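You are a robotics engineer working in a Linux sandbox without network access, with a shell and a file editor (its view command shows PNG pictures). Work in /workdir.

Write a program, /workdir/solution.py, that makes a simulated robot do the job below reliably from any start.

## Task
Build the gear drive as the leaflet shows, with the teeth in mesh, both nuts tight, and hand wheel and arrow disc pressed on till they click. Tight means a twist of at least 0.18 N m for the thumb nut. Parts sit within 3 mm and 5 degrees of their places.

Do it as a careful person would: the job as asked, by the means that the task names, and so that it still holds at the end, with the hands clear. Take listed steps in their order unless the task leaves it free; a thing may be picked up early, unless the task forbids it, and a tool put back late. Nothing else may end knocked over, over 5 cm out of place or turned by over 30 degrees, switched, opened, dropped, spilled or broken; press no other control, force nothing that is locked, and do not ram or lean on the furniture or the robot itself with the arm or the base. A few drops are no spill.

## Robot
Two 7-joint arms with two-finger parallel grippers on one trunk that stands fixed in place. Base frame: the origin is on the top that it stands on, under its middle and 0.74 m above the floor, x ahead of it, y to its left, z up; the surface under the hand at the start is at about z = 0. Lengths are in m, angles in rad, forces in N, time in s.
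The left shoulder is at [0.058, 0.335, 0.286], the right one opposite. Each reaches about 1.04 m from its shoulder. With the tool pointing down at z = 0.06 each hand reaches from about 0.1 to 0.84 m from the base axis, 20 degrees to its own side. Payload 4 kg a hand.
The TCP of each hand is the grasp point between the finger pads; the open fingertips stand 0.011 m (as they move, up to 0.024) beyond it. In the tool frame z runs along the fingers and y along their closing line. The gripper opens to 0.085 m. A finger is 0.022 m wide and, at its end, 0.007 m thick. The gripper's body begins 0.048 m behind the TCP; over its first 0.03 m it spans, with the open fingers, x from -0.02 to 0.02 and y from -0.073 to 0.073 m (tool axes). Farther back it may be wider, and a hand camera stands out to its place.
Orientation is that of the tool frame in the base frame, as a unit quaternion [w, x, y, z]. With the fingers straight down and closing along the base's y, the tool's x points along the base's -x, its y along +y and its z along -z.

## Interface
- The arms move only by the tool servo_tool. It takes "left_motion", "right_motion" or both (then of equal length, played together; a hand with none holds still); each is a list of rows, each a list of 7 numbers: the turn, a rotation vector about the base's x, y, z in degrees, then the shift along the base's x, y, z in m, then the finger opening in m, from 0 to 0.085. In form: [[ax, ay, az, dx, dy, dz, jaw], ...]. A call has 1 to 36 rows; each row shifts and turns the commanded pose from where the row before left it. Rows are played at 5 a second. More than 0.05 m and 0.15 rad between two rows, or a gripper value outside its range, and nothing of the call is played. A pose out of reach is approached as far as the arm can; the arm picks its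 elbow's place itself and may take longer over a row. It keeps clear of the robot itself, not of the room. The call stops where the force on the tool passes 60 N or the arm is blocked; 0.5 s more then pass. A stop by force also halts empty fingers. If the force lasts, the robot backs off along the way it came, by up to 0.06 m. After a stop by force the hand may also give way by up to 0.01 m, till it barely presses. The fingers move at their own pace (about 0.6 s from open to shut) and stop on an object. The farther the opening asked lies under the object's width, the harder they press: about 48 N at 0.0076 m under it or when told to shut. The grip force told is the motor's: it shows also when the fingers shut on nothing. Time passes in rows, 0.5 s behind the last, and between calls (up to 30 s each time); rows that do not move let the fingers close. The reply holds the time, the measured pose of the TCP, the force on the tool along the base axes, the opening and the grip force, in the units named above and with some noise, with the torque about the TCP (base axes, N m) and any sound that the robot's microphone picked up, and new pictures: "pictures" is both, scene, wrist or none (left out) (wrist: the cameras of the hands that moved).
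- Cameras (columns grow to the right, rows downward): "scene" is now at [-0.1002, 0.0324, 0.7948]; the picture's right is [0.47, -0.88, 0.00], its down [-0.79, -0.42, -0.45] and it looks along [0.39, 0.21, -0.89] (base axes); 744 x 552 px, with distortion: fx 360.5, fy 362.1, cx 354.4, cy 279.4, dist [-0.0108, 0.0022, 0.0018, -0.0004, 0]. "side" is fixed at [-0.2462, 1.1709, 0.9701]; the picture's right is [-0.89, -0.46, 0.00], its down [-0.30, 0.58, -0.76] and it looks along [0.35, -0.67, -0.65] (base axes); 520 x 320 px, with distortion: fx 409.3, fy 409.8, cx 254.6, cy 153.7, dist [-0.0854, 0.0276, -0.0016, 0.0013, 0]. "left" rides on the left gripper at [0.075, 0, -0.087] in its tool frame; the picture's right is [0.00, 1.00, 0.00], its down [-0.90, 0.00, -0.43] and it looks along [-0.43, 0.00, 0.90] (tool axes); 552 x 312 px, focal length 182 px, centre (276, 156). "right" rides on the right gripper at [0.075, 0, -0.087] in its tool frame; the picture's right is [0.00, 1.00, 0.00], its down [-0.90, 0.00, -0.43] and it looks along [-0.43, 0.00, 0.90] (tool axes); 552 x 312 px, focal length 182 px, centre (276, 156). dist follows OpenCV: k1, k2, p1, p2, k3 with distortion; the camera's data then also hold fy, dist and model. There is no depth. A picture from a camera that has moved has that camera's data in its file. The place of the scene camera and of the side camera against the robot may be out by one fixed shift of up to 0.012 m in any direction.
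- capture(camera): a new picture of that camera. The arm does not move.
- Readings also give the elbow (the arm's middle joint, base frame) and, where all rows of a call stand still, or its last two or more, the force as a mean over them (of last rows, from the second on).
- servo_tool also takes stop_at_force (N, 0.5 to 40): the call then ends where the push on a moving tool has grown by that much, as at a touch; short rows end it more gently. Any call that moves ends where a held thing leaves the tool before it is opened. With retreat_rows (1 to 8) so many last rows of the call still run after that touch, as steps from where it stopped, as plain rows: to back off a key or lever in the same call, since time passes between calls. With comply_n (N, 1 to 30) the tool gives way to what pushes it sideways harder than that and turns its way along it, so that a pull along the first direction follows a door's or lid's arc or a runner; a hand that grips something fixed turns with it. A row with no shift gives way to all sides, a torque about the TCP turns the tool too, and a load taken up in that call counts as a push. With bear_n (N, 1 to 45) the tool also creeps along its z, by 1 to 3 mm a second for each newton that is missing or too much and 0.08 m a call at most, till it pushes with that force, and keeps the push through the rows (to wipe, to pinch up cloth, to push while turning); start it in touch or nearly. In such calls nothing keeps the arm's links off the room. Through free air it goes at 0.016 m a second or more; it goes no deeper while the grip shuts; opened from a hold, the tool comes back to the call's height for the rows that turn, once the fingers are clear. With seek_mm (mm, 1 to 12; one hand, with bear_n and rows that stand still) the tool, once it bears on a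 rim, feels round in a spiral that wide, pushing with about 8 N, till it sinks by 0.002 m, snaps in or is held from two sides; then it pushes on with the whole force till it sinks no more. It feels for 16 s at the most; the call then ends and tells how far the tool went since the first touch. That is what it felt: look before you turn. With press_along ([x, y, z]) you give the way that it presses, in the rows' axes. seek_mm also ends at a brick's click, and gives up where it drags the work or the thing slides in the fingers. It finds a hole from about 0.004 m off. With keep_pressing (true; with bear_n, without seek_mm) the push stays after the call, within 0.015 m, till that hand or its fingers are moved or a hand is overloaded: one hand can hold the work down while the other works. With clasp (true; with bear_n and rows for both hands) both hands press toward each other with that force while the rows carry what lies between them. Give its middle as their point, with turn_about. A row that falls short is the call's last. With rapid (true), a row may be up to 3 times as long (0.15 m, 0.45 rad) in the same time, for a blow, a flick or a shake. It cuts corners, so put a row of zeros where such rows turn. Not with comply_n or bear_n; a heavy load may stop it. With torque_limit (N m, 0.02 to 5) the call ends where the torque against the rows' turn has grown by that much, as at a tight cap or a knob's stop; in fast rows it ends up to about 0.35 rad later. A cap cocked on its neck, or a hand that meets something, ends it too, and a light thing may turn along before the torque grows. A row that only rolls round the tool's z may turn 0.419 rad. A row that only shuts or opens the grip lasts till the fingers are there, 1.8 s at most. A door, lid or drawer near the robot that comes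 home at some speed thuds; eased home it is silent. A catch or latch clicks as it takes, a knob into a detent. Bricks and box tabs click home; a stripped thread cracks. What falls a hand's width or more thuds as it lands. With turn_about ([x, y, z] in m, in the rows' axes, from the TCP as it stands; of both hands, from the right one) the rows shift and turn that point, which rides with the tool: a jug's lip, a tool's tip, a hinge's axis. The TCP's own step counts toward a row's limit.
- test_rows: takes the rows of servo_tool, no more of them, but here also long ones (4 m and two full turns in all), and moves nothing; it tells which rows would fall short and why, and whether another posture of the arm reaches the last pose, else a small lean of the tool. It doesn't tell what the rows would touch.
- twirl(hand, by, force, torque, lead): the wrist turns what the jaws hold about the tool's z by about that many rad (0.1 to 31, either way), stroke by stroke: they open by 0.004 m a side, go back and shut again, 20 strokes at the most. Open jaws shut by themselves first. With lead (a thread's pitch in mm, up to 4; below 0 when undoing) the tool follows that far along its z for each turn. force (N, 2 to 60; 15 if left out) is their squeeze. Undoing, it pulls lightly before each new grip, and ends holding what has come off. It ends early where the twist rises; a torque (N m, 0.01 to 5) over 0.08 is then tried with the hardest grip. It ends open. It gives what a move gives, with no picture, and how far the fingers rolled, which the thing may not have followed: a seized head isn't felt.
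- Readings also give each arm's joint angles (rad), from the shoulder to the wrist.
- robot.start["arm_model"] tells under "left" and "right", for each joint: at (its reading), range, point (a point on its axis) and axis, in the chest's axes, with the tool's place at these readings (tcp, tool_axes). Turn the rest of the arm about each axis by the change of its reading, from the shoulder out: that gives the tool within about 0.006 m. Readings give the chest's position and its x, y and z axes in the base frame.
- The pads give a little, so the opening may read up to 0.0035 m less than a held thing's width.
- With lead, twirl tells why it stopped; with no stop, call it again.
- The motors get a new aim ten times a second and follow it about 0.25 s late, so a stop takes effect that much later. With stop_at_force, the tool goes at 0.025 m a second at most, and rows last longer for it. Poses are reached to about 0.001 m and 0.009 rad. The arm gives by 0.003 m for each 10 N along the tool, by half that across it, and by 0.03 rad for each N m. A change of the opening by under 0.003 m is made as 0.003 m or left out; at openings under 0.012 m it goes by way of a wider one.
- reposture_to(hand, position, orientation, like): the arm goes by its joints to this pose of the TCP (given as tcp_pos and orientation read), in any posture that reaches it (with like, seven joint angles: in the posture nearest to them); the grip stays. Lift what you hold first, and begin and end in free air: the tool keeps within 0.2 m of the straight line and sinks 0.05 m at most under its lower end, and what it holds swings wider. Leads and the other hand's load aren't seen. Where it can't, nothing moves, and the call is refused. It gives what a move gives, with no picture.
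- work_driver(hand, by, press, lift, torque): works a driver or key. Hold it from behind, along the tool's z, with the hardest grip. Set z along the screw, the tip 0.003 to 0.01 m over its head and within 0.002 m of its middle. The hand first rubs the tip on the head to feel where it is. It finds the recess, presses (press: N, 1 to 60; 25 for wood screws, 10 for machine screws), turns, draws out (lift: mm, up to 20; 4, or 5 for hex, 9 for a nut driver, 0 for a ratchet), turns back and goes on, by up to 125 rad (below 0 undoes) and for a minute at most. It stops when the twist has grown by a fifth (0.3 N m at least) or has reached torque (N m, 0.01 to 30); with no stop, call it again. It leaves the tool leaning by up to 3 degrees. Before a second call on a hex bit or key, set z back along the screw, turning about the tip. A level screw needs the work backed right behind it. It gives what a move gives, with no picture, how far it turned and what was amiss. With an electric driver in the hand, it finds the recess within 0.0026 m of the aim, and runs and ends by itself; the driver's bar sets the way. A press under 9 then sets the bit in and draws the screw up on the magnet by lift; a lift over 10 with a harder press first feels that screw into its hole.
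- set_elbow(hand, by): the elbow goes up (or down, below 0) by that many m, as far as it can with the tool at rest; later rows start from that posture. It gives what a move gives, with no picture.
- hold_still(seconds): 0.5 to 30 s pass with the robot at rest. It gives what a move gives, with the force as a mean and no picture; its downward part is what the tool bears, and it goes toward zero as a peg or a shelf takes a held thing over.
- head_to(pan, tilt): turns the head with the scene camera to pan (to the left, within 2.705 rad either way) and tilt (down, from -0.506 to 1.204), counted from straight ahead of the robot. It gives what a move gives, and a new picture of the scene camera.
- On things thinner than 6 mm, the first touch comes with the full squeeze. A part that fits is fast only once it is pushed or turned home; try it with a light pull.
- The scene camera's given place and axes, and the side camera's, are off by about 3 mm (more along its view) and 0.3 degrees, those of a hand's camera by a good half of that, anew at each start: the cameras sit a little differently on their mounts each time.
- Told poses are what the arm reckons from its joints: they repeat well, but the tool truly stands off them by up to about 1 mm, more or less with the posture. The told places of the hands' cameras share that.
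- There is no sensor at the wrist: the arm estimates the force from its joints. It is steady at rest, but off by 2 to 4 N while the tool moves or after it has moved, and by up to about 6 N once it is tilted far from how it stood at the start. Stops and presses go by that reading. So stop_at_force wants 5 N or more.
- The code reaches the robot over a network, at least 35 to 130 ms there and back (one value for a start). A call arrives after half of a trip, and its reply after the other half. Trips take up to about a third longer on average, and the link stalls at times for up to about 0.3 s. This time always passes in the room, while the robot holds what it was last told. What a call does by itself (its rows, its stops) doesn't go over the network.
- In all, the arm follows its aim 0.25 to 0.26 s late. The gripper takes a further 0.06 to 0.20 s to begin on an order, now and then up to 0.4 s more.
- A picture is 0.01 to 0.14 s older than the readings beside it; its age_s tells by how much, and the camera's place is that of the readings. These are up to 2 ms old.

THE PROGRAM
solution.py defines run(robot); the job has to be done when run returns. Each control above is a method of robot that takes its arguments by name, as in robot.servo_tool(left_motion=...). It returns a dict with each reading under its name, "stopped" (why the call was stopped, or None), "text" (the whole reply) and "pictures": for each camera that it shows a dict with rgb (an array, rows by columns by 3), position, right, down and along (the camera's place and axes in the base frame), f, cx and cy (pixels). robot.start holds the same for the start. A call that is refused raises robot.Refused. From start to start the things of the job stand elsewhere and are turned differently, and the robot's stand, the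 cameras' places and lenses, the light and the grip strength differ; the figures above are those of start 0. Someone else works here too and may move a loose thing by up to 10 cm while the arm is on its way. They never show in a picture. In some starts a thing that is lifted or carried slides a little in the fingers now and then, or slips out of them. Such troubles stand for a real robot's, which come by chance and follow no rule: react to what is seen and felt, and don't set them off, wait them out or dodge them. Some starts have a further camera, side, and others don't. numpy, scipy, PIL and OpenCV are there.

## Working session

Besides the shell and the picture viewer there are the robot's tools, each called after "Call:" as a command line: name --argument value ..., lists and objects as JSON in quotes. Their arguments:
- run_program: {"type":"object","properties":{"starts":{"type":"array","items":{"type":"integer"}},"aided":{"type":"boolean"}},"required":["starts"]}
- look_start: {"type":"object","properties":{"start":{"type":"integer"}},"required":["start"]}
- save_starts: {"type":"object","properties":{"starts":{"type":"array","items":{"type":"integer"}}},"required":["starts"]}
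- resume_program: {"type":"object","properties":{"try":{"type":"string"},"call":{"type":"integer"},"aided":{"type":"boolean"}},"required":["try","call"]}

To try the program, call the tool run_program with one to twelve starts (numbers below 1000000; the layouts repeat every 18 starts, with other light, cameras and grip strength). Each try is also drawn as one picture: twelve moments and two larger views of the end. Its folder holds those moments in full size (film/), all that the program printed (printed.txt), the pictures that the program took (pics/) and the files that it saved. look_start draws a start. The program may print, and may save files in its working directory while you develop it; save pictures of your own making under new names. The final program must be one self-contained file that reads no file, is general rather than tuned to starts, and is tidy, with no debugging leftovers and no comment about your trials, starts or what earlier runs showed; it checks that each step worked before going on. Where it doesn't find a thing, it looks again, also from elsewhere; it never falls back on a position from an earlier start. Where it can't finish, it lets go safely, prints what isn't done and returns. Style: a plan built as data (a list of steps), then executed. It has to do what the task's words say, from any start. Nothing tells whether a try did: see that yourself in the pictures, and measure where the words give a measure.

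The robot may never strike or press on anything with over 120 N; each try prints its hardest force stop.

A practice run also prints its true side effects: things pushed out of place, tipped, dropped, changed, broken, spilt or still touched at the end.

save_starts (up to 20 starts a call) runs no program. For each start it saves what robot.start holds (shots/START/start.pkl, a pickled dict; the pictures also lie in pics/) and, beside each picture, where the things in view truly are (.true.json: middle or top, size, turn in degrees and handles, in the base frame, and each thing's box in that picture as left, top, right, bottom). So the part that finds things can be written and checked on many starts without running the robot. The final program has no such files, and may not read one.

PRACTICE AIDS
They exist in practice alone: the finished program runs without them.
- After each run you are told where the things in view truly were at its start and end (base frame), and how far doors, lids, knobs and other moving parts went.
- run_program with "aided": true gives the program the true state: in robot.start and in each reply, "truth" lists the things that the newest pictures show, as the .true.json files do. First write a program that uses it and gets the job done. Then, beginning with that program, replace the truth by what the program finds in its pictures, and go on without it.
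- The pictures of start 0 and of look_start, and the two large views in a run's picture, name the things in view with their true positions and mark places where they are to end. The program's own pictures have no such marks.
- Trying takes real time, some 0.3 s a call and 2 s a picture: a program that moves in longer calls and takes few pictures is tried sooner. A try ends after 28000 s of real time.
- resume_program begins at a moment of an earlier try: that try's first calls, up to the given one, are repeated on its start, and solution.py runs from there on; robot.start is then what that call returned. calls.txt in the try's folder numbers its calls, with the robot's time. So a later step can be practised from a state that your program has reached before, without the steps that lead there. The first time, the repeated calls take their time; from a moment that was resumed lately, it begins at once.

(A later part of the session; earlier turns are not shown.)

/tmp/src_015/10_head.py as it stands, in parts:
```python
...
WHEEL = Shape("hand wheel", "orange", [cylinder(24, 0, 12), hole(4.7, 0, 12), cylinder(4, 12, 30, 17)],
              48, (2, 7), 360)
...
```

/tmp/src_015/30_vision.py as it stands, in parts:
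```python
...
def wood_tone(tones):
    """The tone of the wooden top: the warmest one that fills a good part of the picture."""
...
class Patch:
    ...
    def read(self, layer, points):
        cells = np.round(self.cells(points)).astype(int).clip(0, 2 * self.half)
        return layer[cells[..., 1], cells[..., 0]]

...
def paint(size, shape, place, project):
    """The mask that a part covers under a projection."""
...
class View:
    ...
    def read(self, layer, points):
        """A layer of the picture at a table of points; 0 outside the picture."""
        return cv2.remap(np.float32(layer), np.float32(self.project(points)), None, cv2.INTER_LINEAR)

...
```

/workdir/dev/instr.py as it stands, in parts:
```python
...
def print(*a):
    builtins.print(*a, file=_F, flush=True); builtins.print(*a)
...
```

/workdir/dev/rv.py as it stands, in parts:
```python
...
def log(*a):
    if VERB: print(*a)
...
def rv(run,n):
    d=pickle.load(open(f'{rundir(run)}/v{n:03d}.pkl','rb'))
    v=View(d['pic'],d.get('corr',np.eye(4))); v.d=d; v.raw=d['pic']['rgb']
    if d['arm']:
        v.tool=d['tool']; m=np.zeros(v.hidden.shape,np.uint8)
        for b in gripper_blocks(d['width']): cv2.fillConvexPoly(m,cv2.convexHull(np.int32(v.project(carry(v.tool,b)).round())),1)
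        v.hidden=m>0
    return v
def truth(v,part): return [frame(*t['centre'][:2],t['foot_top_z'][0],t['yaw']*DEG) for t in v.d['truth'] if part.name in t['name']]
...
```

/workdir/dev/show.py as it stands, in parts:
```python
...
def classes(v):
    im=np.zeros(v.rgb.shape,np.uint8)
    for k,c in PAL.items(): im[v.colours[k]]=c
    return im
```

Call:
run_program --starts '[15,16,17,36,37,38,39,40,41,42,43,46]' --aided true

```text
start 15: the program ran to its end; ended at 800 s after 474 calls; force stops 0; side effects: none; picture: runs/015_start15/film.png
truly, at the start (base frame, m): gear drive bed middle [0.338, -0.145, 0.031], turned -13.0 degrees; red pinion middle [0.415, 0.18, 0.03], turned -90.0 degrees; yellow double gear middle [0.33, 0.1, 0.015], turned -90.0 degrees; green double gear middle [0.325, 0.182, 0.015], turned -90.0 degrees; blue gear middle [0.415, 0.102, 0.02], turned -90.0 degrees; short spacer middle [0.221, 0.235, 0.005], turned -83.0 degrees; short spacer middle [0.141, 0.085, 0.005], turned -31.0 degrees; tall spacer middle [0.077, 0.125, 0.01], turned -26.0 degrees; bridge bar middle [0.345, -0.446, 0.016], turned 0.0 degrees; thumb nut middle [0.176, -0.347, 0.008], turned -75.0 degrees; thumb nut middle [0.25, -0.388, 0.013], turned -90.0 degrees; orange hand wheel middle [0.425, -0.355, 0.02], turned -90.0 degrees; black arrow disc middle [0.309, -0.385, 0.011], turned -65.0 degrees; gear tray middle [0.33, 0.14, 0.006], turned -90.0 degrees; gear drive leaflet middle [0.602, -0.108, 0.133], turned -90.0 degrees; fittings tray middle [0.345, -0.39, 0.007], turned -90.0 degrees
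truly, at the end (base frame, m): gear drive bed middle [0.338, -0.145, 0.031], turned -13.0 degrees; red pinion middle [0.279, -0.13, 0.037], turned -79.0 degrees; yellow double gear middle [0.319, -0.14, 0.022], turned -46.0 degrees; green double gear middle [0.357, -0.149, 0.032], turned -48.0 degrees; blue gear middle [0.396, -0.159, 0.047], turned -65.0 degrees; short spacer middle [0.357, -0.149, 0.017], turned -6.0 degrees; short spacer middle [0.318, -0.14, 0.036], turned -78.0 degrees; tall spacer middle [0.396, -0.158, 0.022], turned -40.0 degrees; bridge bar middle [0.337, -0.144, 0.046], turned -13.0 degrees; thumb nut middle [0.231, -0.119, 0.056], turned -124.0 degrees; thumb nut middle [0.445, -0.17, 0.056], turned -47.0 degrees; orange hand wheel middle [0.279, -0.13, 0.067], turned -14.0 degrees; black arrow disc middle [0.396, -0.159, 0.058], turned -15.0 degrees; teal t-shirt middle [0.292, 0.438, 0.044], its own corners (two of the hem, then the upper outer ends) [[0.198, 0.43, 0.003], [0.302, 0.456, 0.002], [0.211, 0.309, 0.012], [0.223, 0.497, 0.001]], the middle of its top edge [0.402, 0.406, 0.005], 12% lying open; fittings tray middle [0.345, -0.39, 0.007], turned -90.0 degrees
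mount the short spacer at +20 mm: the short spacer is not where it was
The gear drive is built.

start 16: the program ran to its end; ended at 934 s after 526 calls; force stops 0; side effects: none; picture: runs/015_start16/film.png
truly, at the start (base frame, m): gear drive bed middle [0.317, 0.247, 0.031], turned -61.0 degrees; red pinion middle [0.633, 0.4, 0.03], turned -135.0 degrees; yellow double gear middle [0.516, 0.403, 0.015], turned -135.0 degrees; green double gear middle [0.571, 0.465, 0.015], turned -135.0 degrees; blue gear middle [0.578, 0.344, 0.02], turned -135.0 degrees; short spacer middle [0.496, 0.541, 0.01], turned -35.0 degrees; short spacer middle [0.336, 0.538, 0.005], turned -140.0 degrees; tall spacer middle [0.348, 0.619, 0.01], turned -176.0 degrees; bridge bar middle [0.141, 0.006, 0.016], turned -45.0 degrees; thumb nut middle [0.06, 0.192, 0.008], turned 125.0 degrees; thumb nut middle [0.158, 0.164, 0.013], turned 18.0 degrees; orange hand wheel middle [0.262, 0.014, 0.02], turned -135.0 degrees; black arrow disc middle [0.171, 0.085, 0.011], turned -50.0 degrees; gear drive leaflet middle [0.548, 0.06, 0.133], turned -135.0 degrees; gear tray middle [0.544, 0.431, 0.006], turned -135.0 degrees; fittings tray middle [0.18, 0.046, 0.007], turned -135.0 degrees
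truly, at the end (base frame, m): gear drive bed middle [0.317, 0.247, 0.031], turned -61.0 degrees; red pinion middle [0.288, 0.3, 0.037], turned -49.0 degrees; yellow double gear middle [0.307, 0.265, 0.022], turned -86.0 degrees; green double gear middle [0.327, 0.23, 0.032], turned -82.0 degrees; blue gear middle [0.346, 0.195, 0.047], turned -119.0 degrees; tall spacer middle [0.346, 0.195, 0.022], turned 178.0 degrees; bridge bar middle [0.318, 0.247, 0.046], turned -61.0 degrees; thumb nut middle [0.264, 0.344, 0.056], turned 47.0 degrees; thumb nut middle [0.37, 0.151, 0.056], turned 69.0 degrees; orange hand wheel middle [0.288, 0.3, 0.067], turned -62.0 degrees; black arrow disc middle [0.346, 0.195, 0.058], turned -60.0 degrees
press the arrow disc at +60 mm: the right arm was stopped on its way (stopped in row 4 (right hand): the held thing left the tool; the commanded pose is now the measured one)
The gear drive is built.

start 17: the program ran to its end; ended at 804 s after 452 calls; force stops 0; side effects: none; picture: runs/015_start17/film.png
truly, at the start (base frame, m): gear drive bed middle [0.296, -0.16, 0.031], turned 161.0 degrees; red pinion middle [0.415, 0.18, 0.03], turned -90.0 degrees; yellow double gear middle [0.33, 0.1, 0.015], turned -90.0 degrees; green double gear middle [0.325, 0.182, 0.015], turned -90.0 degrees; blue gear middle [0.415, 0.102, 0.02], turned -90.0 degrees; short spacer middle [0.231, 0.236, 0.005], turned 159.0 degrees; short spacer middle [0.136, 0.136, 0.005], turned 88.0 degrees; tall spacer middle [0.099, 0.106, 0.01], turned 143.0 degrees; bridge bar middle [0.345, -0.446, 0.016], turned 0.0 degrees; thumb nut middle [0.152, -0.31, 0.008], turned 146.0 degrees; thumb nut middle [0.127, -0.392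, 0.008], turned 146.0 degrees; orange hand wheel middle [0.457, -0.376, 0.02], turned -146.0 degrees; black arrow disc middle [0.322, -0.344, 0.011], turned 77.0 degrees; gear drive leaflet middle [0.595, -0.12, 0.133], turned -90.0 degrees; gear tray middle [0.33, 0.14, 0.006], turned -90.0 degrees; fittings tray middle [0.345, -0.39, 0.007], turned -90.0 degrees
truly, at the end (base frame, m): gear drive bed middle [0.295, -0.16, 0.031], turned 161.0 degrees; red pinion middle [0.352, -0.18, 0.037], turned -86.0 degrees; yellow double gear middle [0.315, -0.167, 0.022], turned -52.0 degrees; green double gear middle [0.277, -0.154, 0.032], turned -35.0 degrees; blue gear middle [0.239, -0.141, 0.047], turned -81.0 degrees; short spacer middle [0.314, -0.167, 0.036], turned -130.0 degrees; short spacer middle [0.277, -0.154, 0.017], turned 15.0 degrees; bridge bar middle [0.295, -0.16, 0.046], turned -19.0 degrees; thumb nut middle [0.399, -0.196, 0.056], turned 130.0 degrees; thumb nut middle [0.191, -0.124, 0.056], turned 164.0 degrees; orange hand wheel middle [0.352, -0.18, 0.067], turned 160.0 degrees; black arrow disc middle [0.239, -0.141, 0.058], turned 161.0 degrees; teal t-shirt middle [0.292, 0.438, 0.044], its own corners (two of the hem, then the upper outer ends) [[0.198, 0.43, 0.003], [0.302, 0.456, 0.002], [0.211, 0.309, 0.012], [0.223, 0.497, 0.001]], the middle of its top edge [0.402, 0.406, 0.005], 12% lying open; fittings tray middle [0.345, -0.39, 0.007], turned -90.0 degrees
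The gear drive is built.

start 36: the program ran to its end; ended at 776 s after 464 calls; force stops 0; side effects: none; picture: runs/015_start36/film.png
truly, at the start (base frame, m): gear drive bed middle [0.303, 0.323, 0.031], turned -154.0 degrees; red pinion middle [0.415, 0.58, 0.03], turned -90.0 degrees; yellow double gear middle [0.33, 0.5, 0.015], turned -90.0 degrees; green double gear middle [0.325, 0.582, 0.015], turned -90.0 degrees; blue gear middle [0.415, 0.502, 0.02], turned -90.0 degrees; short spacer middle [0.154, 0.49, 0.005], turned 146.0 degrees; short spacer middle [0.138, 0.541, 0.005], turned 74.0 degrees; tall spacer middle [0.22, 0.602, 0.015], turned 107.0 degrees; bridge bar middle [0.345, -0.046, 0.016], turned 0.0 degrees; thumb nut middle [0.125, -0.029, 0.008], turned -85.0 degrees; thumb nut middle [0.116, 0.079, 0.008], turned -99.0 degrees; orange hand wheel middle [0.453, 0.075, 0.02], turned -157.0 degrees; black arrow disc middle [0.35, 0.022, 0.011], turned 0.0 degrees; fittings tray middle [0.345, 0.01, 0.007], turned -90.0 degrees; gear tray middle [0.33, 0.54, 0.006], turned -90.0 degrees; gear drive leaflet middle [0.593, 0.352, 0.133], turned -87.0 degrees
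truly, at the end (base frame, m): gear drive bed middle [0.303, 0.323, 0.031], turned -154.0 degrees; red pinion middle [0.357, 0.35, 0.037], turned -82.0 degrees; yellow double gear middle [0.321, 0.332, 0.022], turned -125.0 degrees; green double gear middle [0.285, 0.315, 0.032], turned -117.0 degrees; blue gear middle [0.25, 0.297, 0.047], turned -32.0 degrees; short spacer middle [0.321, 0.332, 0.036], turned 141.0 degrees; short spacer middle [0.285, 0.314, 0.017], turned -26.0 degrees; tall spacer middle [0.249, 0.297, 0.022], turned 115.0 degrees; bridge bar middle [0.303, 0.323, 0.046], turned 26.0 degrees; thumb nut middle [0.204, 0.274, 0.056], turned -96.0 degrees; thumb nut middle [0.402, 0.372, 0.056], turned -146.0 degrees; orange hand wheel middle [0.357, 0.35, 0.067], turned -155.0 degrees; black arrow disc middle [0.25, 0.297, 0.058], turned -154.0 degrees; teal t-shirt middle [0.292, 0.838, 0.044], its own corners (two of the hem, then the upper outer ends) [[0.198, 0.83, 0.003], [0.302, 0.856, 0.002], [0.211, 0.709, 0.012], [0.223, 0.897, 0.001]], the middle of its top edge [0.402, 0.806, 0.005], 12% lying open; gear tray middle [0.33, 0.54, 0.006], turned -90.0 degrees
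The gear drive is built.

start 37: the program ran to its end; ended at 748 s after 450 calls; force stops 0; side effects: none; picture: runs/015_start37/film.png
truly, at the start (base frame, m): gear drive bed middle [0.253, -0.028, 0.031], turned -91.0 degrees; red pinion middle [0.415, 0.28, 0.03], turned -90.0 degrees; yellow double gear middle [0.33, 0.2, 0.015], turned -90.0 degrees; green double gear middle [0.325, 0.282, 0.015], turned -90.0 degrees; blue gear middle [0.415, 0.202, 0.02], turned -90.0 degrees; short spacer middle [0.141, 0.163, 0.005], turned -114.0 degrees; short spacer middle [0.052, 0.199, 0.005], turned -53.0 degrees; tall spacer middle [0.159, 0.215, 0.01], turned 15.0 degrees; bridge bar middle [0.345, -0.346, 0.016], turned 0.0 degrees; thumb nut middle [0.136, -0.23, 0.008], turned 148.0 degrees; thumb nut middle [0.152, -0.319, 0.008], turned -85.0 degrees; orange hand wheel middle [0.449, -0.227, 0.02], turned -51.0 degrees; black arrow disc middle [0.345, -0.252, 0.011], turned 29.0 degrees; fittings tray middle [0.345, -0.29, 0.007], turned -90.0 degrees; gear drive leaflet middle [0.6, -0.028, 0.133], turned -91.0 degrees; gear tray middle [0.33, 0.24, 0.006], turned -90.0 degrees
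truly, at the end (base frame, m): gear drive bed middle [0.253, -0.027, 0.031], turned -91.0 degrees; red pinion middle [0.254, 0.033, 0.037], turned -1.0 degrees; yellow double gear middle [0.254, -0.007, 0.022], turned -91.0 degrees; green double gear middle [0.253, -0.048, 0.032], turned -91.0 degrees; blue gear middle [0.253, -0.087, 0.047], turned -145.0 degrees; short spacer middle [0.253, -0.047, 0.017], turned -25.0 degrees; short spacer middle [0.254, -0.007, 0.036], turned -54.0 degrees; tall spacer middle [0.252, -0.087, 0.022], turned 51.0 degrees; bridge bar middle [0.253, -0.027, 0.046], turned -91.0 degrees; thumb nut middle [0.255, 0.083, 0.056], turned 93.0 degrees; thumb nut middle [0.252, -0.137, 0.056], turned -177.0 degrees; orange hand wheel middle [0.254, 0.033, 0.067], turned -91.0 degrees; black arrow disc middle [0.253, -0.087, 0.058], turned -89.0 degrees; teal t-shirt middle [0.292, 0.538, 0.044], its own corners (two of the hem, then the upper outer ends) [[0.198, 0.53, 0.003], [0.302, 0.556, 0.002], [0.211, 0.409, 0.012], [0.223, 0.597, 0.001]], the middle of its top edge [0.402, 0.506, 0.005], 12% lying open
mount the arrow disc at +60 mm: the arrow disc is not where it was
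The gear drive is built.

start 38: the program ran to its end; ended at 962 s after 528 calls; force stops 0; side effects: none; picture: runs/015_start38/film.png
truly, at the start (base frame, m): gear drive bed middle [0.28, 0.299, 0.031], turned -2.0 degrees; red pinion middle [0.415, 0.58, 0.03], turned -90.0 degrees; yellow double gear middle [0.33, 0.5, 0.015], turned -90.0 degrees; green double gear middle [0.325, 0.582, 0.015], turned -90.0 degrees; blue gear middle [0.415, 0.502, 0.02], turned -90.0 degrees; short spacer middle [0.194, 0.482, 0.005], turned 177.0 degrees; short spacer middle [0.176, 0.552, 0.005], turned -79.0 degrees; tall spacer middle [0.081, 0.496, 0.01], turned -170.0 degrees; bridge bar middle [0.345, -0.046, 0.016], turned 0.0 degrees; thumb nut middle [0.109, 0.054, 0.008], turned 137.0 degrees; thumb nut middle [0.248, 0.091, 0.014], turned 163.0 degrees; orange hand wheel middle [0.437, 0.059, 0.02], turned -49.0 degrees; black arrow disc middle [0.333, 0.045, 0.011], turned -90.0 degrees; fittings tray middle [0.345, 0.01, 0.007], turned -90.0 degrees; gear tray middle [0.33, 0.54, 0.006], turned -90.0 degrees; gear drive leaflet middle [0.602, 0.266, 0.133], turned -89.0 degrees
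truly, at the end (base frame, m): gear drive bed middle [0.28, 0.3, 0.031], turned -1.0 degrees; red pinion middle [0.22, 0.302, 0.037], turned -13.0 degrees; yellow double gear middle [0.259, 0.301, 0.022], turned -157.0 degrees; green double gear middle [0.3, 0.3, 0.032], turned -161.0 degrees; blue gear middle [0.34, 0.299, 0.047], turned -50.0 degrees; short spacer middle [0.299, 0.3, 0.017], turned 176.0 degrees; short spacer middle [0.26, 0.301, 0.036], turned -113.0 degrees; tall spacer middle [0.339, 0.299, 0.022], turned 134.0 degrees; bridge bar middle [0.279, 0.301, 0.046], turned -1.0 degrees; thumb nut middle [0.17, 0.302, 0.056], turned 122.0 degrees; thumb nut middle [0.39, 0.297, 0.056], turned 56.0 degrees; orange hand wheel middle [0.22, 0.302, 0.067], turned -2.0 degrees; black arrow disc middle [0.34, 0.299, 0.058], turned 0.0 degrees; teal t-shirt middle [0.292, 0.838, 0.044], its own corners (two of the hem, then the upper outer ends) [[0.198, 0.83, 0.003], [0.302, 0.856, 0.002], [0.211, 0.709, 0.012], [0.223, 0.897, 0.001]], the middle of its top edge [0.402, 0.806, 0.005], 12% lying open; gear tray middle [0.33, 0.54, 0.006], turned -90.0 degrees
mount the short spacer at +20 mm: the short spacer is not where it was
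The gear drive is built.

start 39: the program ran to its end; ended at 1257 s after 711 calls; force stops 0; side effects: none; picture: runs/015_start39/film.png
truly, at the start (base frame, m): gear drive bed middle [0.247, 0.044, 0.031], turned -171.0 degrees; red pinion middle [0.415, 0.28, 0.03], turned -90.0 degrees; yellow double gear middle [0.33, 0.2, 0.015], turned -90.0 degrees; green double gear middle [0.325, 0.282, 0.015], turned -90.0 degrees; blue gear middle [0.415, 0.202, 0.02], turned -90.0 degrees; short spacer middle [0.158, 0.168, 0.005], turned 147.0 degrees; short spacer middle [0.235, 0.211, 0.01], turned 39.0 degrees; tall spacer middle [0.127, 0.238, 0.01], turned -151.0 degrees; bridge bar middle [0.345, -0.346, 0.016], turned 0.0 degrees; thumb nut middle [0.09, -0.208, 0.008], turned 119.0 degrees; thumb nut middle [0.194, -0.204, 0.01], turned 78.0 degrees; orange hand wheel middle [0.417, -0.275, 0.02], turned 69.0 degrees; black arrow disc middle [0.32, -0.221, 0.011], turned -113.0 degrees; gear drive leaflet middle [0.59, 0.046, 0.133], turned -91.0 degrees; gear tray middle [0.33, 0.24, 0.006], turned -90.0 degrees; fittings tray middle [0.345, -0.29, 0.007], turned -90.0 degrees
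truly, at the end (base frame, m): gear drive bed middle [0.247, 0.044, 0.031], turned -171.0 degrees; red pinion middle [0.307, 0.053, 0.037], turned -74.0 degrees; yellow double gear middle [0.267, 0.047, 0.022], turned -140.0 degrees; green double gear middle [0.227, 0.041, 0.032], turned -154.0 degrees; blue gear middle [0.188, 0.035, 0.047], turned -55.0 degrees; short spacer middle [0.267, 0.047, 0.036], turned 155.0 degrees; short spacer middle [0.228, 0.041, 0.017], turned 66.0 degrees; tall spacer middle [0.188, 0.034, 0.022], turned -34.0 degrees; bridge bar middle [0.247, 0.044, 0.046], turned 9.0 degrees; thumb nut middle [0.356, 0.061, 0.056], turned 162.0 degrees; thumb nut middle [0.138, 0.027, 0.056], turned 143.0 degrees; orange hand wheel middle [0.417, -0.275, 0.02], turned 69.0 degrees; black arrow disc middle [0.32, -0.221, 0.011], turned -113.0 degrees; teal t-shirt middle [0.292, 0.538, 0.044], its own corners (two of the hem, then the upper outer ends) [[0.198, 0.53, 0.003], [0.302, 0.556, 0.002], [0.211, 0.409, 0.012], [0.223, 0.597, 0.001]], the middle of its top edge [0.402, 0.506, 0.005], 12% lying open
mount the hand wheel at -60 mm: the hand wheel is nowhere to be seen
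mount the hand wheel at -60 mm: the hand wheel is nowhere to be seen
mount the hand wheel at -60 mm: the hand wheel is nowhere to be seen
mount the hand wheel at -60 mm: the hand wheel is nowhere to be seen
mount the hand wheel at -60 mm: the hand wheel is nowhere to be seen
mount the hand wheel at -60 mm: the hand wheel is nowhere to be seen
mount the hand wheel at -60 mm: the hand wheel is nowhere to be seen
mount the hand wheel at -60 mm: the hand wheel is nowhere to be seen
Not done: mount the hand wheel at -60 mm; press the hand wheel at -60 mm; mount the arrow disc at +60 mm; press the arrow disc at +60 mm

start 40: the program ran to its end; ended at 789 s after 450 calls; force stops 0; side effects: none; picture: runs/015_start40/film.png
truly, at the start (base frame, m): gear drive bed middle [0.284, 0.111, 0.031], turned -38.0 degrees; red pinion middle [0.415, 0.38, 0.03], turned -90.0 degrees; yellow double gear middle [0.33, 0.3, 0.015], turned -90.0 degrees; green double gear middle [0.325, 0.382, 0.015], turned -90.0 degrees; blue gear middle [0.415, 0.302, 0.02], turned -90.0 degrees; short spacer middle [0.195, 0.354, 0.005], turned 65.0 degrees; short spacer middle [0.245, 0.34, 0.01], turned -90.0 degrees; tall spacer middle [0.175, 0.271, 0.01], turned 36.0 degrees; bridge bar middle [0.345, -0.246, 0.016], turned 0.0 degrees; thumb nut middle [0.163, -0.119, 0.008], turned -116.0 degrees; thumb nut middle [0.223, -0.179, 0.013], turned 31.0 degrees; orange hand wheel middle [0.385, -0.156, 0.02], turned -46.0 degrees; black arrow disc middle [0.304, -0.189, 0.011], turned -169.0 degrees; gear tray middle [0.33, 0.34, 0.006], turned -90.0 degrees; gear drive leaflet middle [0.598, 0.075, 0.133], turned -90.0 degrees; fittings tray middle [0.345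, -0.19, 0.007], turned -90.0 degrees
truly, at the end (base frame, m): gear drive bed middle [0.284, 0.111, 0.031], turned -38.0 degrees; red pinion middle [0.236, 0.148, 0.037], turned 160.0 degrees; yellow double gear middle [0.268, 0.123, 0.022], turned -67.0 degrees; green double gear middle [0.3, 0.099, 0.032], turned 159.0 degrees; blue gear middle [0.331, 0.074, 0.047], turned -84.0 degrees; short spacer middle [0.299, 0.099, 0.017], turned 27.0 degrees; short spacer middle [0.268, 0.123, 0.036], turned -2.0 degrees; tall spacer middle [0.331, 0.074, 0.022], turned -38.0 degrees; bridge bar middle [0.284, 0.11, 0.046], turned -38.0 degrees; thumb nut middle [0.37, 0.043, 0.056], turned 117.0 degrees; thumb nut middle [0.197, 0.178, 0.056], turned -19.0 degrees; orange hand wheel middle [0.236, 0.148, 0.067], turned -39.0 degrees; black arrow disc middle [0.331, 0.074, 0.058], turned -39.0 degrees; teal t-shirt middle [0.292, 0.638, 0.044], its own corners (two of the hem, then the upper outer ends) [[0.198, 0.63, 0.003], [0.302, 0.656, 0.002], [0.211, 0.509, 0.012], [0.223, 0.697, 0.001]], the middle of its top edge [0.402, 0.606, 0.005], 12% lying open
mount the bridge bar at +0 mm: the left arm was stopped on its way (stopped in row 6 (left hand): the held thing left the tool; the commanded pose is now the measured one)
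The gear drive is built.

start 41: the program ran to its end; ended at 781 s after 443 calls; force stops 0; side effects: none; picture: runs/015_start41/film.png
truly, at the start (base frame, m): gear drive bed middle [0.264, 0.044, 0.031], turned -170.0 degrees; red pinion middle [0.415, 0.28, 0.03], turned -90.0 degrees; yellow double gear middle [0.33, 0.2, 0.015], turned -90.0 degrees; green double gear middle [0.325, 0.282, 0.015], turned -90.0 degrees; blue gear middle [0.415, 0.202, 0.02], turned -90.0 degrees; short spacer middle [0.196, 0.204, 0.005], turned -15.0 degrees; short spacer middle [0.113, 0.222, 0.005], turned -145.0 degrees; tall spacer middle [0.159, 0.193, 0.01], turned -89.0 degrees; bridge bar middle [0.345, -0.346, 0.016], turned 0.0 degrees; thumb nut middle [0.229, -0.222, 0.013], turned -54.0 degrees; thumb nut middle [0.143, -0.338, 0.008], turned -99.0 degrees; orange hand wheel middle [0.443, -0.224, 0.02], turned -60.0 degrees; black arrow disc middle [0.299, -0.22, 0.011], turned -41.0 degrees; gear drive leaflet middle [0.602, -0.055, 0.133], turned -91.0 degrees; gear tray middle [0.33, 0.24, 0.006], turned -90.0 degrees; fittings tray middle [0.345, -0.29, 0.007], turned -90.0 degrees
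truly, at the end (base frame, m): gear drive bed middle [0.264, 0.045, 0.031], turned -170.0 degrees; red pinion middle [0.323, 0.056, 0.037], turned -25.0 degrees; yellow double gear middle [0.283, 0.049, 0.022], turned -167.0 degrees; green double gear middle [0.244, 0.042, 0.032], turned -10.0 degrees; blue gear middle [0.205, 0.034, 0.047], turned -50.0 degrees; short spacer middle [0.245, 0.042, 0.017], turned -4.0 degrees; short spacer middle [0.284, 0.049, 0.036], turned -117.0 degrees; tall spacer middle [0.205, 0.034, 0.022], turned -96.0 degrees; bridge bar middle [0.264, 0.045, 0.046], turned 10.0 degrees; thumb nut middle [0.156, 0.026, 0.056], turned -138.0 degrees; thumb nut middle [0.372, 0.065, 0.056], turned -126.0 degrees; orange hand wheel middle [0.323, 0.056, 0.067], turned -170.0 degrees; black arrow disc middle [0.205, 0.034, 0.058], turned -171.0 degrees; teal t-shirt middle [0.292, 0.538, 0.044], its own corners (two of the hem, then the upper outer ends) [[0.198, 0.53, 0.003], [0.302, 0.556, 0.002], [0.211, 0.409, 0.012], [0.223, 0.597, 0.001]], the middle of its top edge [0.402, 0.506, 0.005], 12% lying open
mount the hand wheel at -60 mm: the bed has moved
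The gear drive is built.

start 42: the program ran to its end; ended at 766 s after 464 calls; force stops 0; side effects: none; picture: runs/015_start42/film.png
truly, at the start (base frame, m): gear drive bed middle [0.365, 0.247, 0.031], turned 18.0 degrees; red pinion middle [0.633, 0.4, 0.03], turned -135.0 degrees; yellow double gear middle [0.516, 0.403, 0.015], turned -135.0 degrees; green double gear middle [0.571, 0.465, 0.015], turned -135.0 degrees; blue gear middle [0.578, 0.344, 0.02], turned -135.0 degrees; short spacer middle [0.425, 0.552, 0.005], turned -176.0 degrees; short spacer middle [0.368, 0.53, 0.005], turned 176.0 degrees; tall spacer middle [0.46, 0.501, 0.015], turned -163.0 degrees; bridge bar middle [0.138, 0.007, 0.016], turned -45.0 degrees; thumb nut middle [0.092, 0.256, 0.008], turned -35.0 degrees; thumb nut middle [0.14, 0.179, 0.013], turned 23.0 degrees; orange hand wheel middle [0.263, -0.007, 0.02], turned 50.0 degrees; black arrow disc middle [0.203, 0.051, 0.011], turned 9.0 degrees; gear drive leaflet middle [0.548, 0.047, 0.133], turned -136.0 degrees; fittings tray middle [0.178, 0.046, 0.007], turned -135.0 degrees; gear tray middle [0.544, 0.431, 0.006], turned -135.0 degrees
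truly, at the end (base frame, m): gear drive bed middle [0.365, 0.247, 0.031], turned 18.0 degrees; red pinion middle [0.308, 0.229, 0.037], turned -131.0 degrees; yellow double gear middle [0.346, 0.241, 0.022], turned -144.0 degrees; green double gear middle [0.384, 0.254, 0.032], turned -136.0 degrees; blue gear middle [0.422, 0.266, 0.047], turned 147.0 degrees; short spacer middle [0.384, 0.253, 0.017], turned 91.0 degrees; short spacer middle [0.346, 0.241, 0.036], turned 176.0 degrees; tall spacer middle [0.423, 0.266, 0.022], turned -162.0 degrees; bridge bar middle [0.366, 0.247, 0.046], turned -162.0 degrees; thumb nut middle [0.26, 0.213, 0.056], turned -72.0 degrees; thumb nut middle [0.47, 0.281, 0.056], turned -81.0 degrees; orange hand wheel middle [0.308, 0.229, 0.067], turned 19.0 degrees; black arrow disc middle [0.422, 0.266, 0.058], turned 17.0 degrees
mount the thumb nut at -110 mm: the thumb nut does not go down
The gear drive is built.

start 43: the program ran to its end; ended at 761 s after 436 calls; force stops 0; side effects: none; picture: runs/015_start43/film.png
truly, at the start (base frame, m): gear drive bed middle [0.253, 0.032, 0.031], turned -174.0 degrees; red pinion middle [0.365, 0.28, 0.03], turned -90.0 degrees; yellow double gear middle [0.28, 0.2, 0.015], turned -90.0 degrees; green double gear middle [0.275, 0.282, 0.015], turned -90.0 degrees; blue gear middle [0.365, 0.202, 0.02], turned -90.0 degrees; short spacer middle [0.142, 0.276, 0.005], turned -31.0 degrees; short spacer middle [0.028, 0.203, 0.005], turned -151.0 degrees; tall spacer middle [0.181, 0.215, 0.015], turned 31.0 degrees; bridge bar middle [0.295, -0.346, 0.016], turned 0.0 degrees; thumb nut middle [0.055, -0.22, 0.008], turned 81.0 degrees; thumb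 nut middle [0.185, -0.261, 0.013], turned 93.0 degrees; orange hand wheel middle [0.39, -0.275, 0.02], turned 113.0 degrees; black arrow disc middle [0.301, -0.286, 0.011], turned -54.0 degrees; gear drive leaflet middle [0.529, 0.03, 0.133], turned -90.0 degrees; gear tray middle [0.28, 0.24, 0.006], turned -90.0 degrees; fittings tray middle [0.295, -0.29, 0.007], turned -90.0 degrees
truly, at the end (base frame, m): gear drive bed middle [0.253, 0.033, 0.031], turned -174.0 degrees; red pinion middle [0.313, 0.039, 0.037], turned -86.0 degrees; yellow double gear middle [0.273, 0.035, 0.022], turned -138.0 degrees; green double gear middle [0.234, 0.031, 0.032], turned -160.0 degrees; blue gear middle [0.194, 0.027, 0.047], turned -56.0 degrees; short spacer middle [0.273, 0.035, 0.036], turned -31.0 degrees; short spacer middle [0.233, 0.031, 0.017], turned 127.0 degrees; tall spacer middle [0.194, 0.027, 0.022], turned 19.0 degrees; bridge bar middle [0.254, 0.033, 0.046], turned 6.0 degrees; thumb nut middle [0.363, 0.044, 0.056], turned 16.0 degrees; thumb nut middle [0.144, 0.022, 0.056], turned 62.0 degrees; orange hand wheel middle [0.313, 0.039, 0.067], turned -175.0 degrees; black arrow disc middle [0.194, 0.027, 0.058], turned -175.0 degrees; teal t-shirt middle [0.242, 0.538, 0.044], its own corners (two of the hem, then the upper outer ends) [[0.148, 0.53, 0.003], [0.252, 0.556, 0.002], [0.161, 0.409, 0.012], [0.173, 0.597, 0.001]], the middle of its top edge [0.352, 0.506, 0.005], 12% lying open
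The gear drive is built.

start 46: the program ran to its end; ended at 704 s after 383 calls; force stops 0; side effects: none; picture: runs/015_start46/film.png
truly, at the start (base frame, m): gear drive bed middle [0.283, 0.049, 0.031], turned 159.0 degrees; red pinion middle [0.415, 0.28, 0.03], turned -90.0 degrees; yellow double gear middle [0.33, 0.2, 0.015], turned -90.0 degrees; green double gear middle [0.325, 0.282, 0.015], turned -90.0 degrees; blue gear middle [0.415, 0.202, 0.02], turned -90.0 degrees; short spacer middle [0.154, 0.296, 0.005], turned 41.0 degrees; short spacer middle [0.195, 0.318, 0.005], turned 48.0 degrees; tall spacer middle [0.106, 0.234, 0.01], turned 170.0 degrees; bridge bar middle [0.345, -0.346, 0.016], turned 0.0 degrees; thumb nut middle [0.162, -0.277, 0.008], turned -1.0 degrees; thumb nut middle [0.22, -0.276, 0.013], turned -84.0 degrees; orange hand wheel middle [0.444, -0.288, 0.02], turned 18.0 degrees; black arrow disc middle [0.35, -0.277, 0.011], turned 14.0 degrees; gear drive leaflet middle [0.595, -0.02, 0.133], turned -90.0 degrees; fittings tray middle [0.345, -0.29, 0.007], turned -90.0 degrees; gear tray middle [0.33, 0.24, 0.006], turned -90.0 degrees
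truly, at the end (base frame, m): gear drive bed middle [0.282, 0.05, 0.031], turned 160.0 degrees; red pinion middle [0.339, 0.028, 0.037], turned -103.0 degrees; yellow double gear middle [0.301, 0.042, 0.022], turned -60.0 degrees; green double gear middle [0.264, 0.057, 0.032], turned -33.0 degrees; blue gear middle [0.226, 0.071, 0.047], turned -84.0 degrees; short spacer middle [0.264, 0.057, 0.017], turned 75.0 degrees; short spacer middle [0.301, 0.043, 0.036], turned 40.0 degrees; tall spacer middle [0.226, 0.071, 0.022], turned -102.0 degrees; bridge bar middle [0.282, 0.05, 0.046], turned -21.0 degrees; thumb nut middle [0.179, 0.088, 0.056], turned -116.0 degrees; thumb nut middle [0.385, 0.011, 0.056], turned -116.0 degrees; orange hand wheel middle [0.339, 0.028, 0.067], turned 160.0 degrees; black arrow disc middle [0.226, 0.071, 0.058], turned 159.0 degrees; teal t-shirt middle [0.292, 0.538, 0.044], its own corners (two of the hem, then the upper outer ends) [[0.198, 0.53, 0.003], [0.302, 0.556, 0.002], [0.211, 0.409, 0.012], [0.223, 0.597, 0.001]], the middle of its top edge [0.402, 0.506, 0.005], 12% lying open
The gear drive is built.
```

```bash
cd /workdir && cat dev/rv.py dev/show.py dev/sm.sh && grep -n "hand wheel" runs/015_start39/log.txt | head -3; awk '/== mount the hand wheel/{c++} c==1' runs/015_start39/log.txt | cut -c1-200 | head -50
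```

```text
import sys,glob,pickle
sys.path.insert(0,'/workdir/dev')
from u import tile
exec(''.join(open(f).read() for f in sorted(glob.glob('/workdir/dev/src/*.py'))))
np.set_printoptions(precision=2, suppress=True, linewidth=200)
VERB=False
def log(*a):
    if VERB: print(*a)
def compare(*a): pass
PARTS={s.name:s for s in (BED,SHORT,TALL,RED,YELLOW,GREEN,BLUE,BAR,NUT,WHEEL,DISC)}
def rundir(run): return f'/workdir/runs/{run}'
def rv(run,n):
    d=pickle.load(open(f'{rundir(run)}/v{n:03d}.pkl','rb'))
    v=View(d['pic'],d.get('corr',np.eye(4))); v.d=d; v.raw=d['pic']['rgb']
    if d['arm']:
        v.tool=d['tool']; m=np.zeros(v.hidden.shape,np.uint8)
        for b in gripper_blocks(d['width']): cv2.fillConvexPoly(m,cv2.convexHull(np.int32(v.project(carry(v.tool,b)).round())),1)
        v.hidden=m>0
    return v
def truth(v,part): return [frame(*t['centre'][:2],t['foot_top_z'][0],t['yaw']*DEG) for t in v.d['truth'] if part.name in t['name']]
def overlay(v,shape,place,size=300,others=(),pad=10):
    P,W=shape.edges(carry(np.linalg.inv(place),v.eye),v.focal[0]); P=carry(place,P); q=v.project(P)
    ok=v.read(~v.covered(others),P[None])[0]>0.9
    qq=q[ok] if ok.sum()>3 else q
    c=(qq.min(0)+qq.max(0))/2; r=(qq.max(0)-qq.min(0)).max()/2+pad; s=size/2/r
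    im=cv2.warpAffine(np.uint8(255*(v.raw[...,::-1]/255)**0.7),np.array([[s,0,size/2-s*c[0]],[0,s,size/2-s*c[1]]]),(size,size),flags=cv2.INTER_CUBIC)
    for a in q[ok]: cv2.circle(im,tuple(np.int32(((a-c)*s+size/2)*16)),14,(255,0,255),-1,cv2.LINE_AA,4)
    return im
import re
def step_parts(run):
    """picture number -> part of the current step"""
    out={}; cur=None
    for l in open(rundir(run)+'/log.txt'):
        m=re.match(r'\[ *\d+ c\d+ p(\d+)\] == \w+ the (.*) at',l)
        if m: out[int(m[1])+1]=PARTS[m[2]]
    res={}
    for n in range(1,len(glob.glob(rundir(run)+'/v*.pkl'))+1):
        cur=out.get(n,cur); res[n]=cur
    return res
def tagged(run,tag):
    return [int(re.match(r'\[ *\d+ c\d+ p(\d+)\]',l)[1]) for l in open(rundir(run)+'/log.txt') if re.match(r'\[[^]]*\] +'+tag,l)]
def truth_t(v,part): 
    T=[t for t in v.d['truth'] if part.name in t['name']]
    return min(T,key=lambda t:length(t['centre'][:2]-carry(v.tool,[0,0,0.04])[:2])) if T else None
def tframe(t): return frame(*t['centre'][:2],t['foot_top_z'][0],t['yaw']*DEG)
import numpy as np
PAL=dict(wood=(90,140,190),grey=(128,128,128),tray=(140,140,40),cloth=(255,255,0),blue=(255,0,0),green=(0,200,0),red=(0,0,255),yellow=(0,255,255),orange=(0,128,255),white=(255,255,255),black=(0,0,0))
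def classes(v):
    im=np.zeros(v.rgb.shape,np.uint8)
    for k,c in PAL.items(): im[v.colours[k]]=c
    return im
#!/bin/bash
# brief log
grep -v -E "vs truth|resting|again|bed check|grip |test_rows|hits" runs/$1/${LOG:-log.txt} | cut -c1-${2:-150} | awk '{k=$0; sub(/^\[[^]]*\] */,"",k); split(k,a," "); key=a[1] a[2]; if(a[1]=="stroke") key="stroke"; if(key==last && (a[1]=="no"||a[1]=="stroke")) {n++} else {if(n) print "      ... x" n; n=0; print}; last=key}'
273:[  727 c415 p74] == mount the hand wheel at -60 mm
300:mount the hand wheel at -60 mm: the hand wheel is nowhere to be seen
301:[  803 c454 p87] == mount the hand wheel at -60 mm
[  727 c415 p74] == mount the hand wheel at -60 mm
[  727 c415 p74]    hits 0.6 [(0.71, 429, -280)]
[  733 c417 p74]    at right [ 428.4 -347.9  140. ] [270.   0.] cost 0.14 room 0.035
[  733 c418 p75]    near []
[  733 c418 p75]    hits 0.6 [(0.71, 429, -280)]
[  747 c423 p78]    leaflet [507.  43.] -0.8594366926962348
[  747 c423 p78]    hits 0.55 [(0.71, 429, -280)]
[  760 c426 p78]    at left [ 361.5 -279.8  139.9] [180.   0.] cost 0.32 room 0.035
[  760 c427 p79]    near []
[  770 c430 p79]    at left [ 87.1 550.4 272.3] [180.   0.] cost 0.13 room 0.035
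[  770 c431 p80]    hits 0.6 [(0.71, 429, -280)]
[  774 c433 p80]    at left [337.1 500.4 272.3] [180.   0.] cost 0.13 room 0.035
[  774 c434 p81]    hits 0.6 [(0.71, 429, -280)]
[  778 c436 p81]    at left [317.1 150.4 272.3] [180.   0.] cost 0.13 room 0.035
[  778 c437 p82]    hits 0.6 [(0.71, 429, -280)]
[  782 c439 p82]    at left [ 87.1 150.4 272.3] [180.   0.] cost 0.13 room 0.035
[  782 c440 p83]    hits 0.6 [(0.71, 429, -280)]
[  792 c444 p83]    at right [ 131.3 -489.9  272.4] [108.   0.] cost 0.14 room 0.035
[  792 c445 p84]    hits 0.6 [(0.71, 429, -280), (0.32, 417, -274)]
[  795 c447 p84]    at right [ 381.3 -439.9  272.4] [108.   0.] cost 0.13 room 0.035
[  795 c448 p85]    hits 0.6 [(0.71, 429, -280), (0.32, 417, -274)]
[  800 c450 p85]    at right [361.3 -89.9 272.4] [108.   0.] cost 0.13 room 0.035
[  800 c451 p86]    hits 0.6 [(0.71, 429, -280), (0.32, 417, -274)]
[  803 c453 p86]    at right [131.3 -89.9 272.4] [108.   0.] cost 0.13 room 0.035
[  803 c454 p87]    hits 0.6 [(0.71, 429, -280), (0.32, 417, -274)]
[  803 c454 p87]    hits 0.35 [(0.71, 429, -280), (0.32, 417, -274)]
[  803 c454 p87]    hits 0.35 [(0.71, 429, -280), (0.32, 417, -274)]
mount the hand wheel at -60 mm: the hand wheel is nowhere to be seen
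```

```bash
cd /workdir && cat > tmp/a.py <<'E'
exec(open('/workdir/dev/rv.py').read())
from show import classes
ims=[]
for n in (75,79,85):
    v=rv('015_start39',n); ims.append(np.hstack([v.raw[...,::-1],classes(v)]))
    for t in truth(v,WHEEL):
        body=paint(v.hidden.shape,WHEEL,t,v.project)
        light=np.log(v.rgb+10); tone=np.dstack([light[...,0]-light[...,1],light[...,2]-light[...,1],light.mean(2)]); w=wood_tone(tone[::3,::3].reshape(-1,3))
        print(n,np.median(v.rgb[body],0),np.median(tone[body],0)-w,w)
cv2.imwrite('/workdir/tmp/a.png',np.vstack(ims))
E
python tmp/a.py
```

```text
75 [229.9  163.63 100.12] [ 0.13 -0.14 -0.08] [ 0.19 -0.31  5.19]
79 [225.49 181.34 127.86] [ 0.06 -0.07  0.07] [ 0.15 -0.26  5.14]
85 [249.94 178.38 112.7 ] [ 0.08 -0.12 -0.05] [ 0.2  -0.32  5.24]
```

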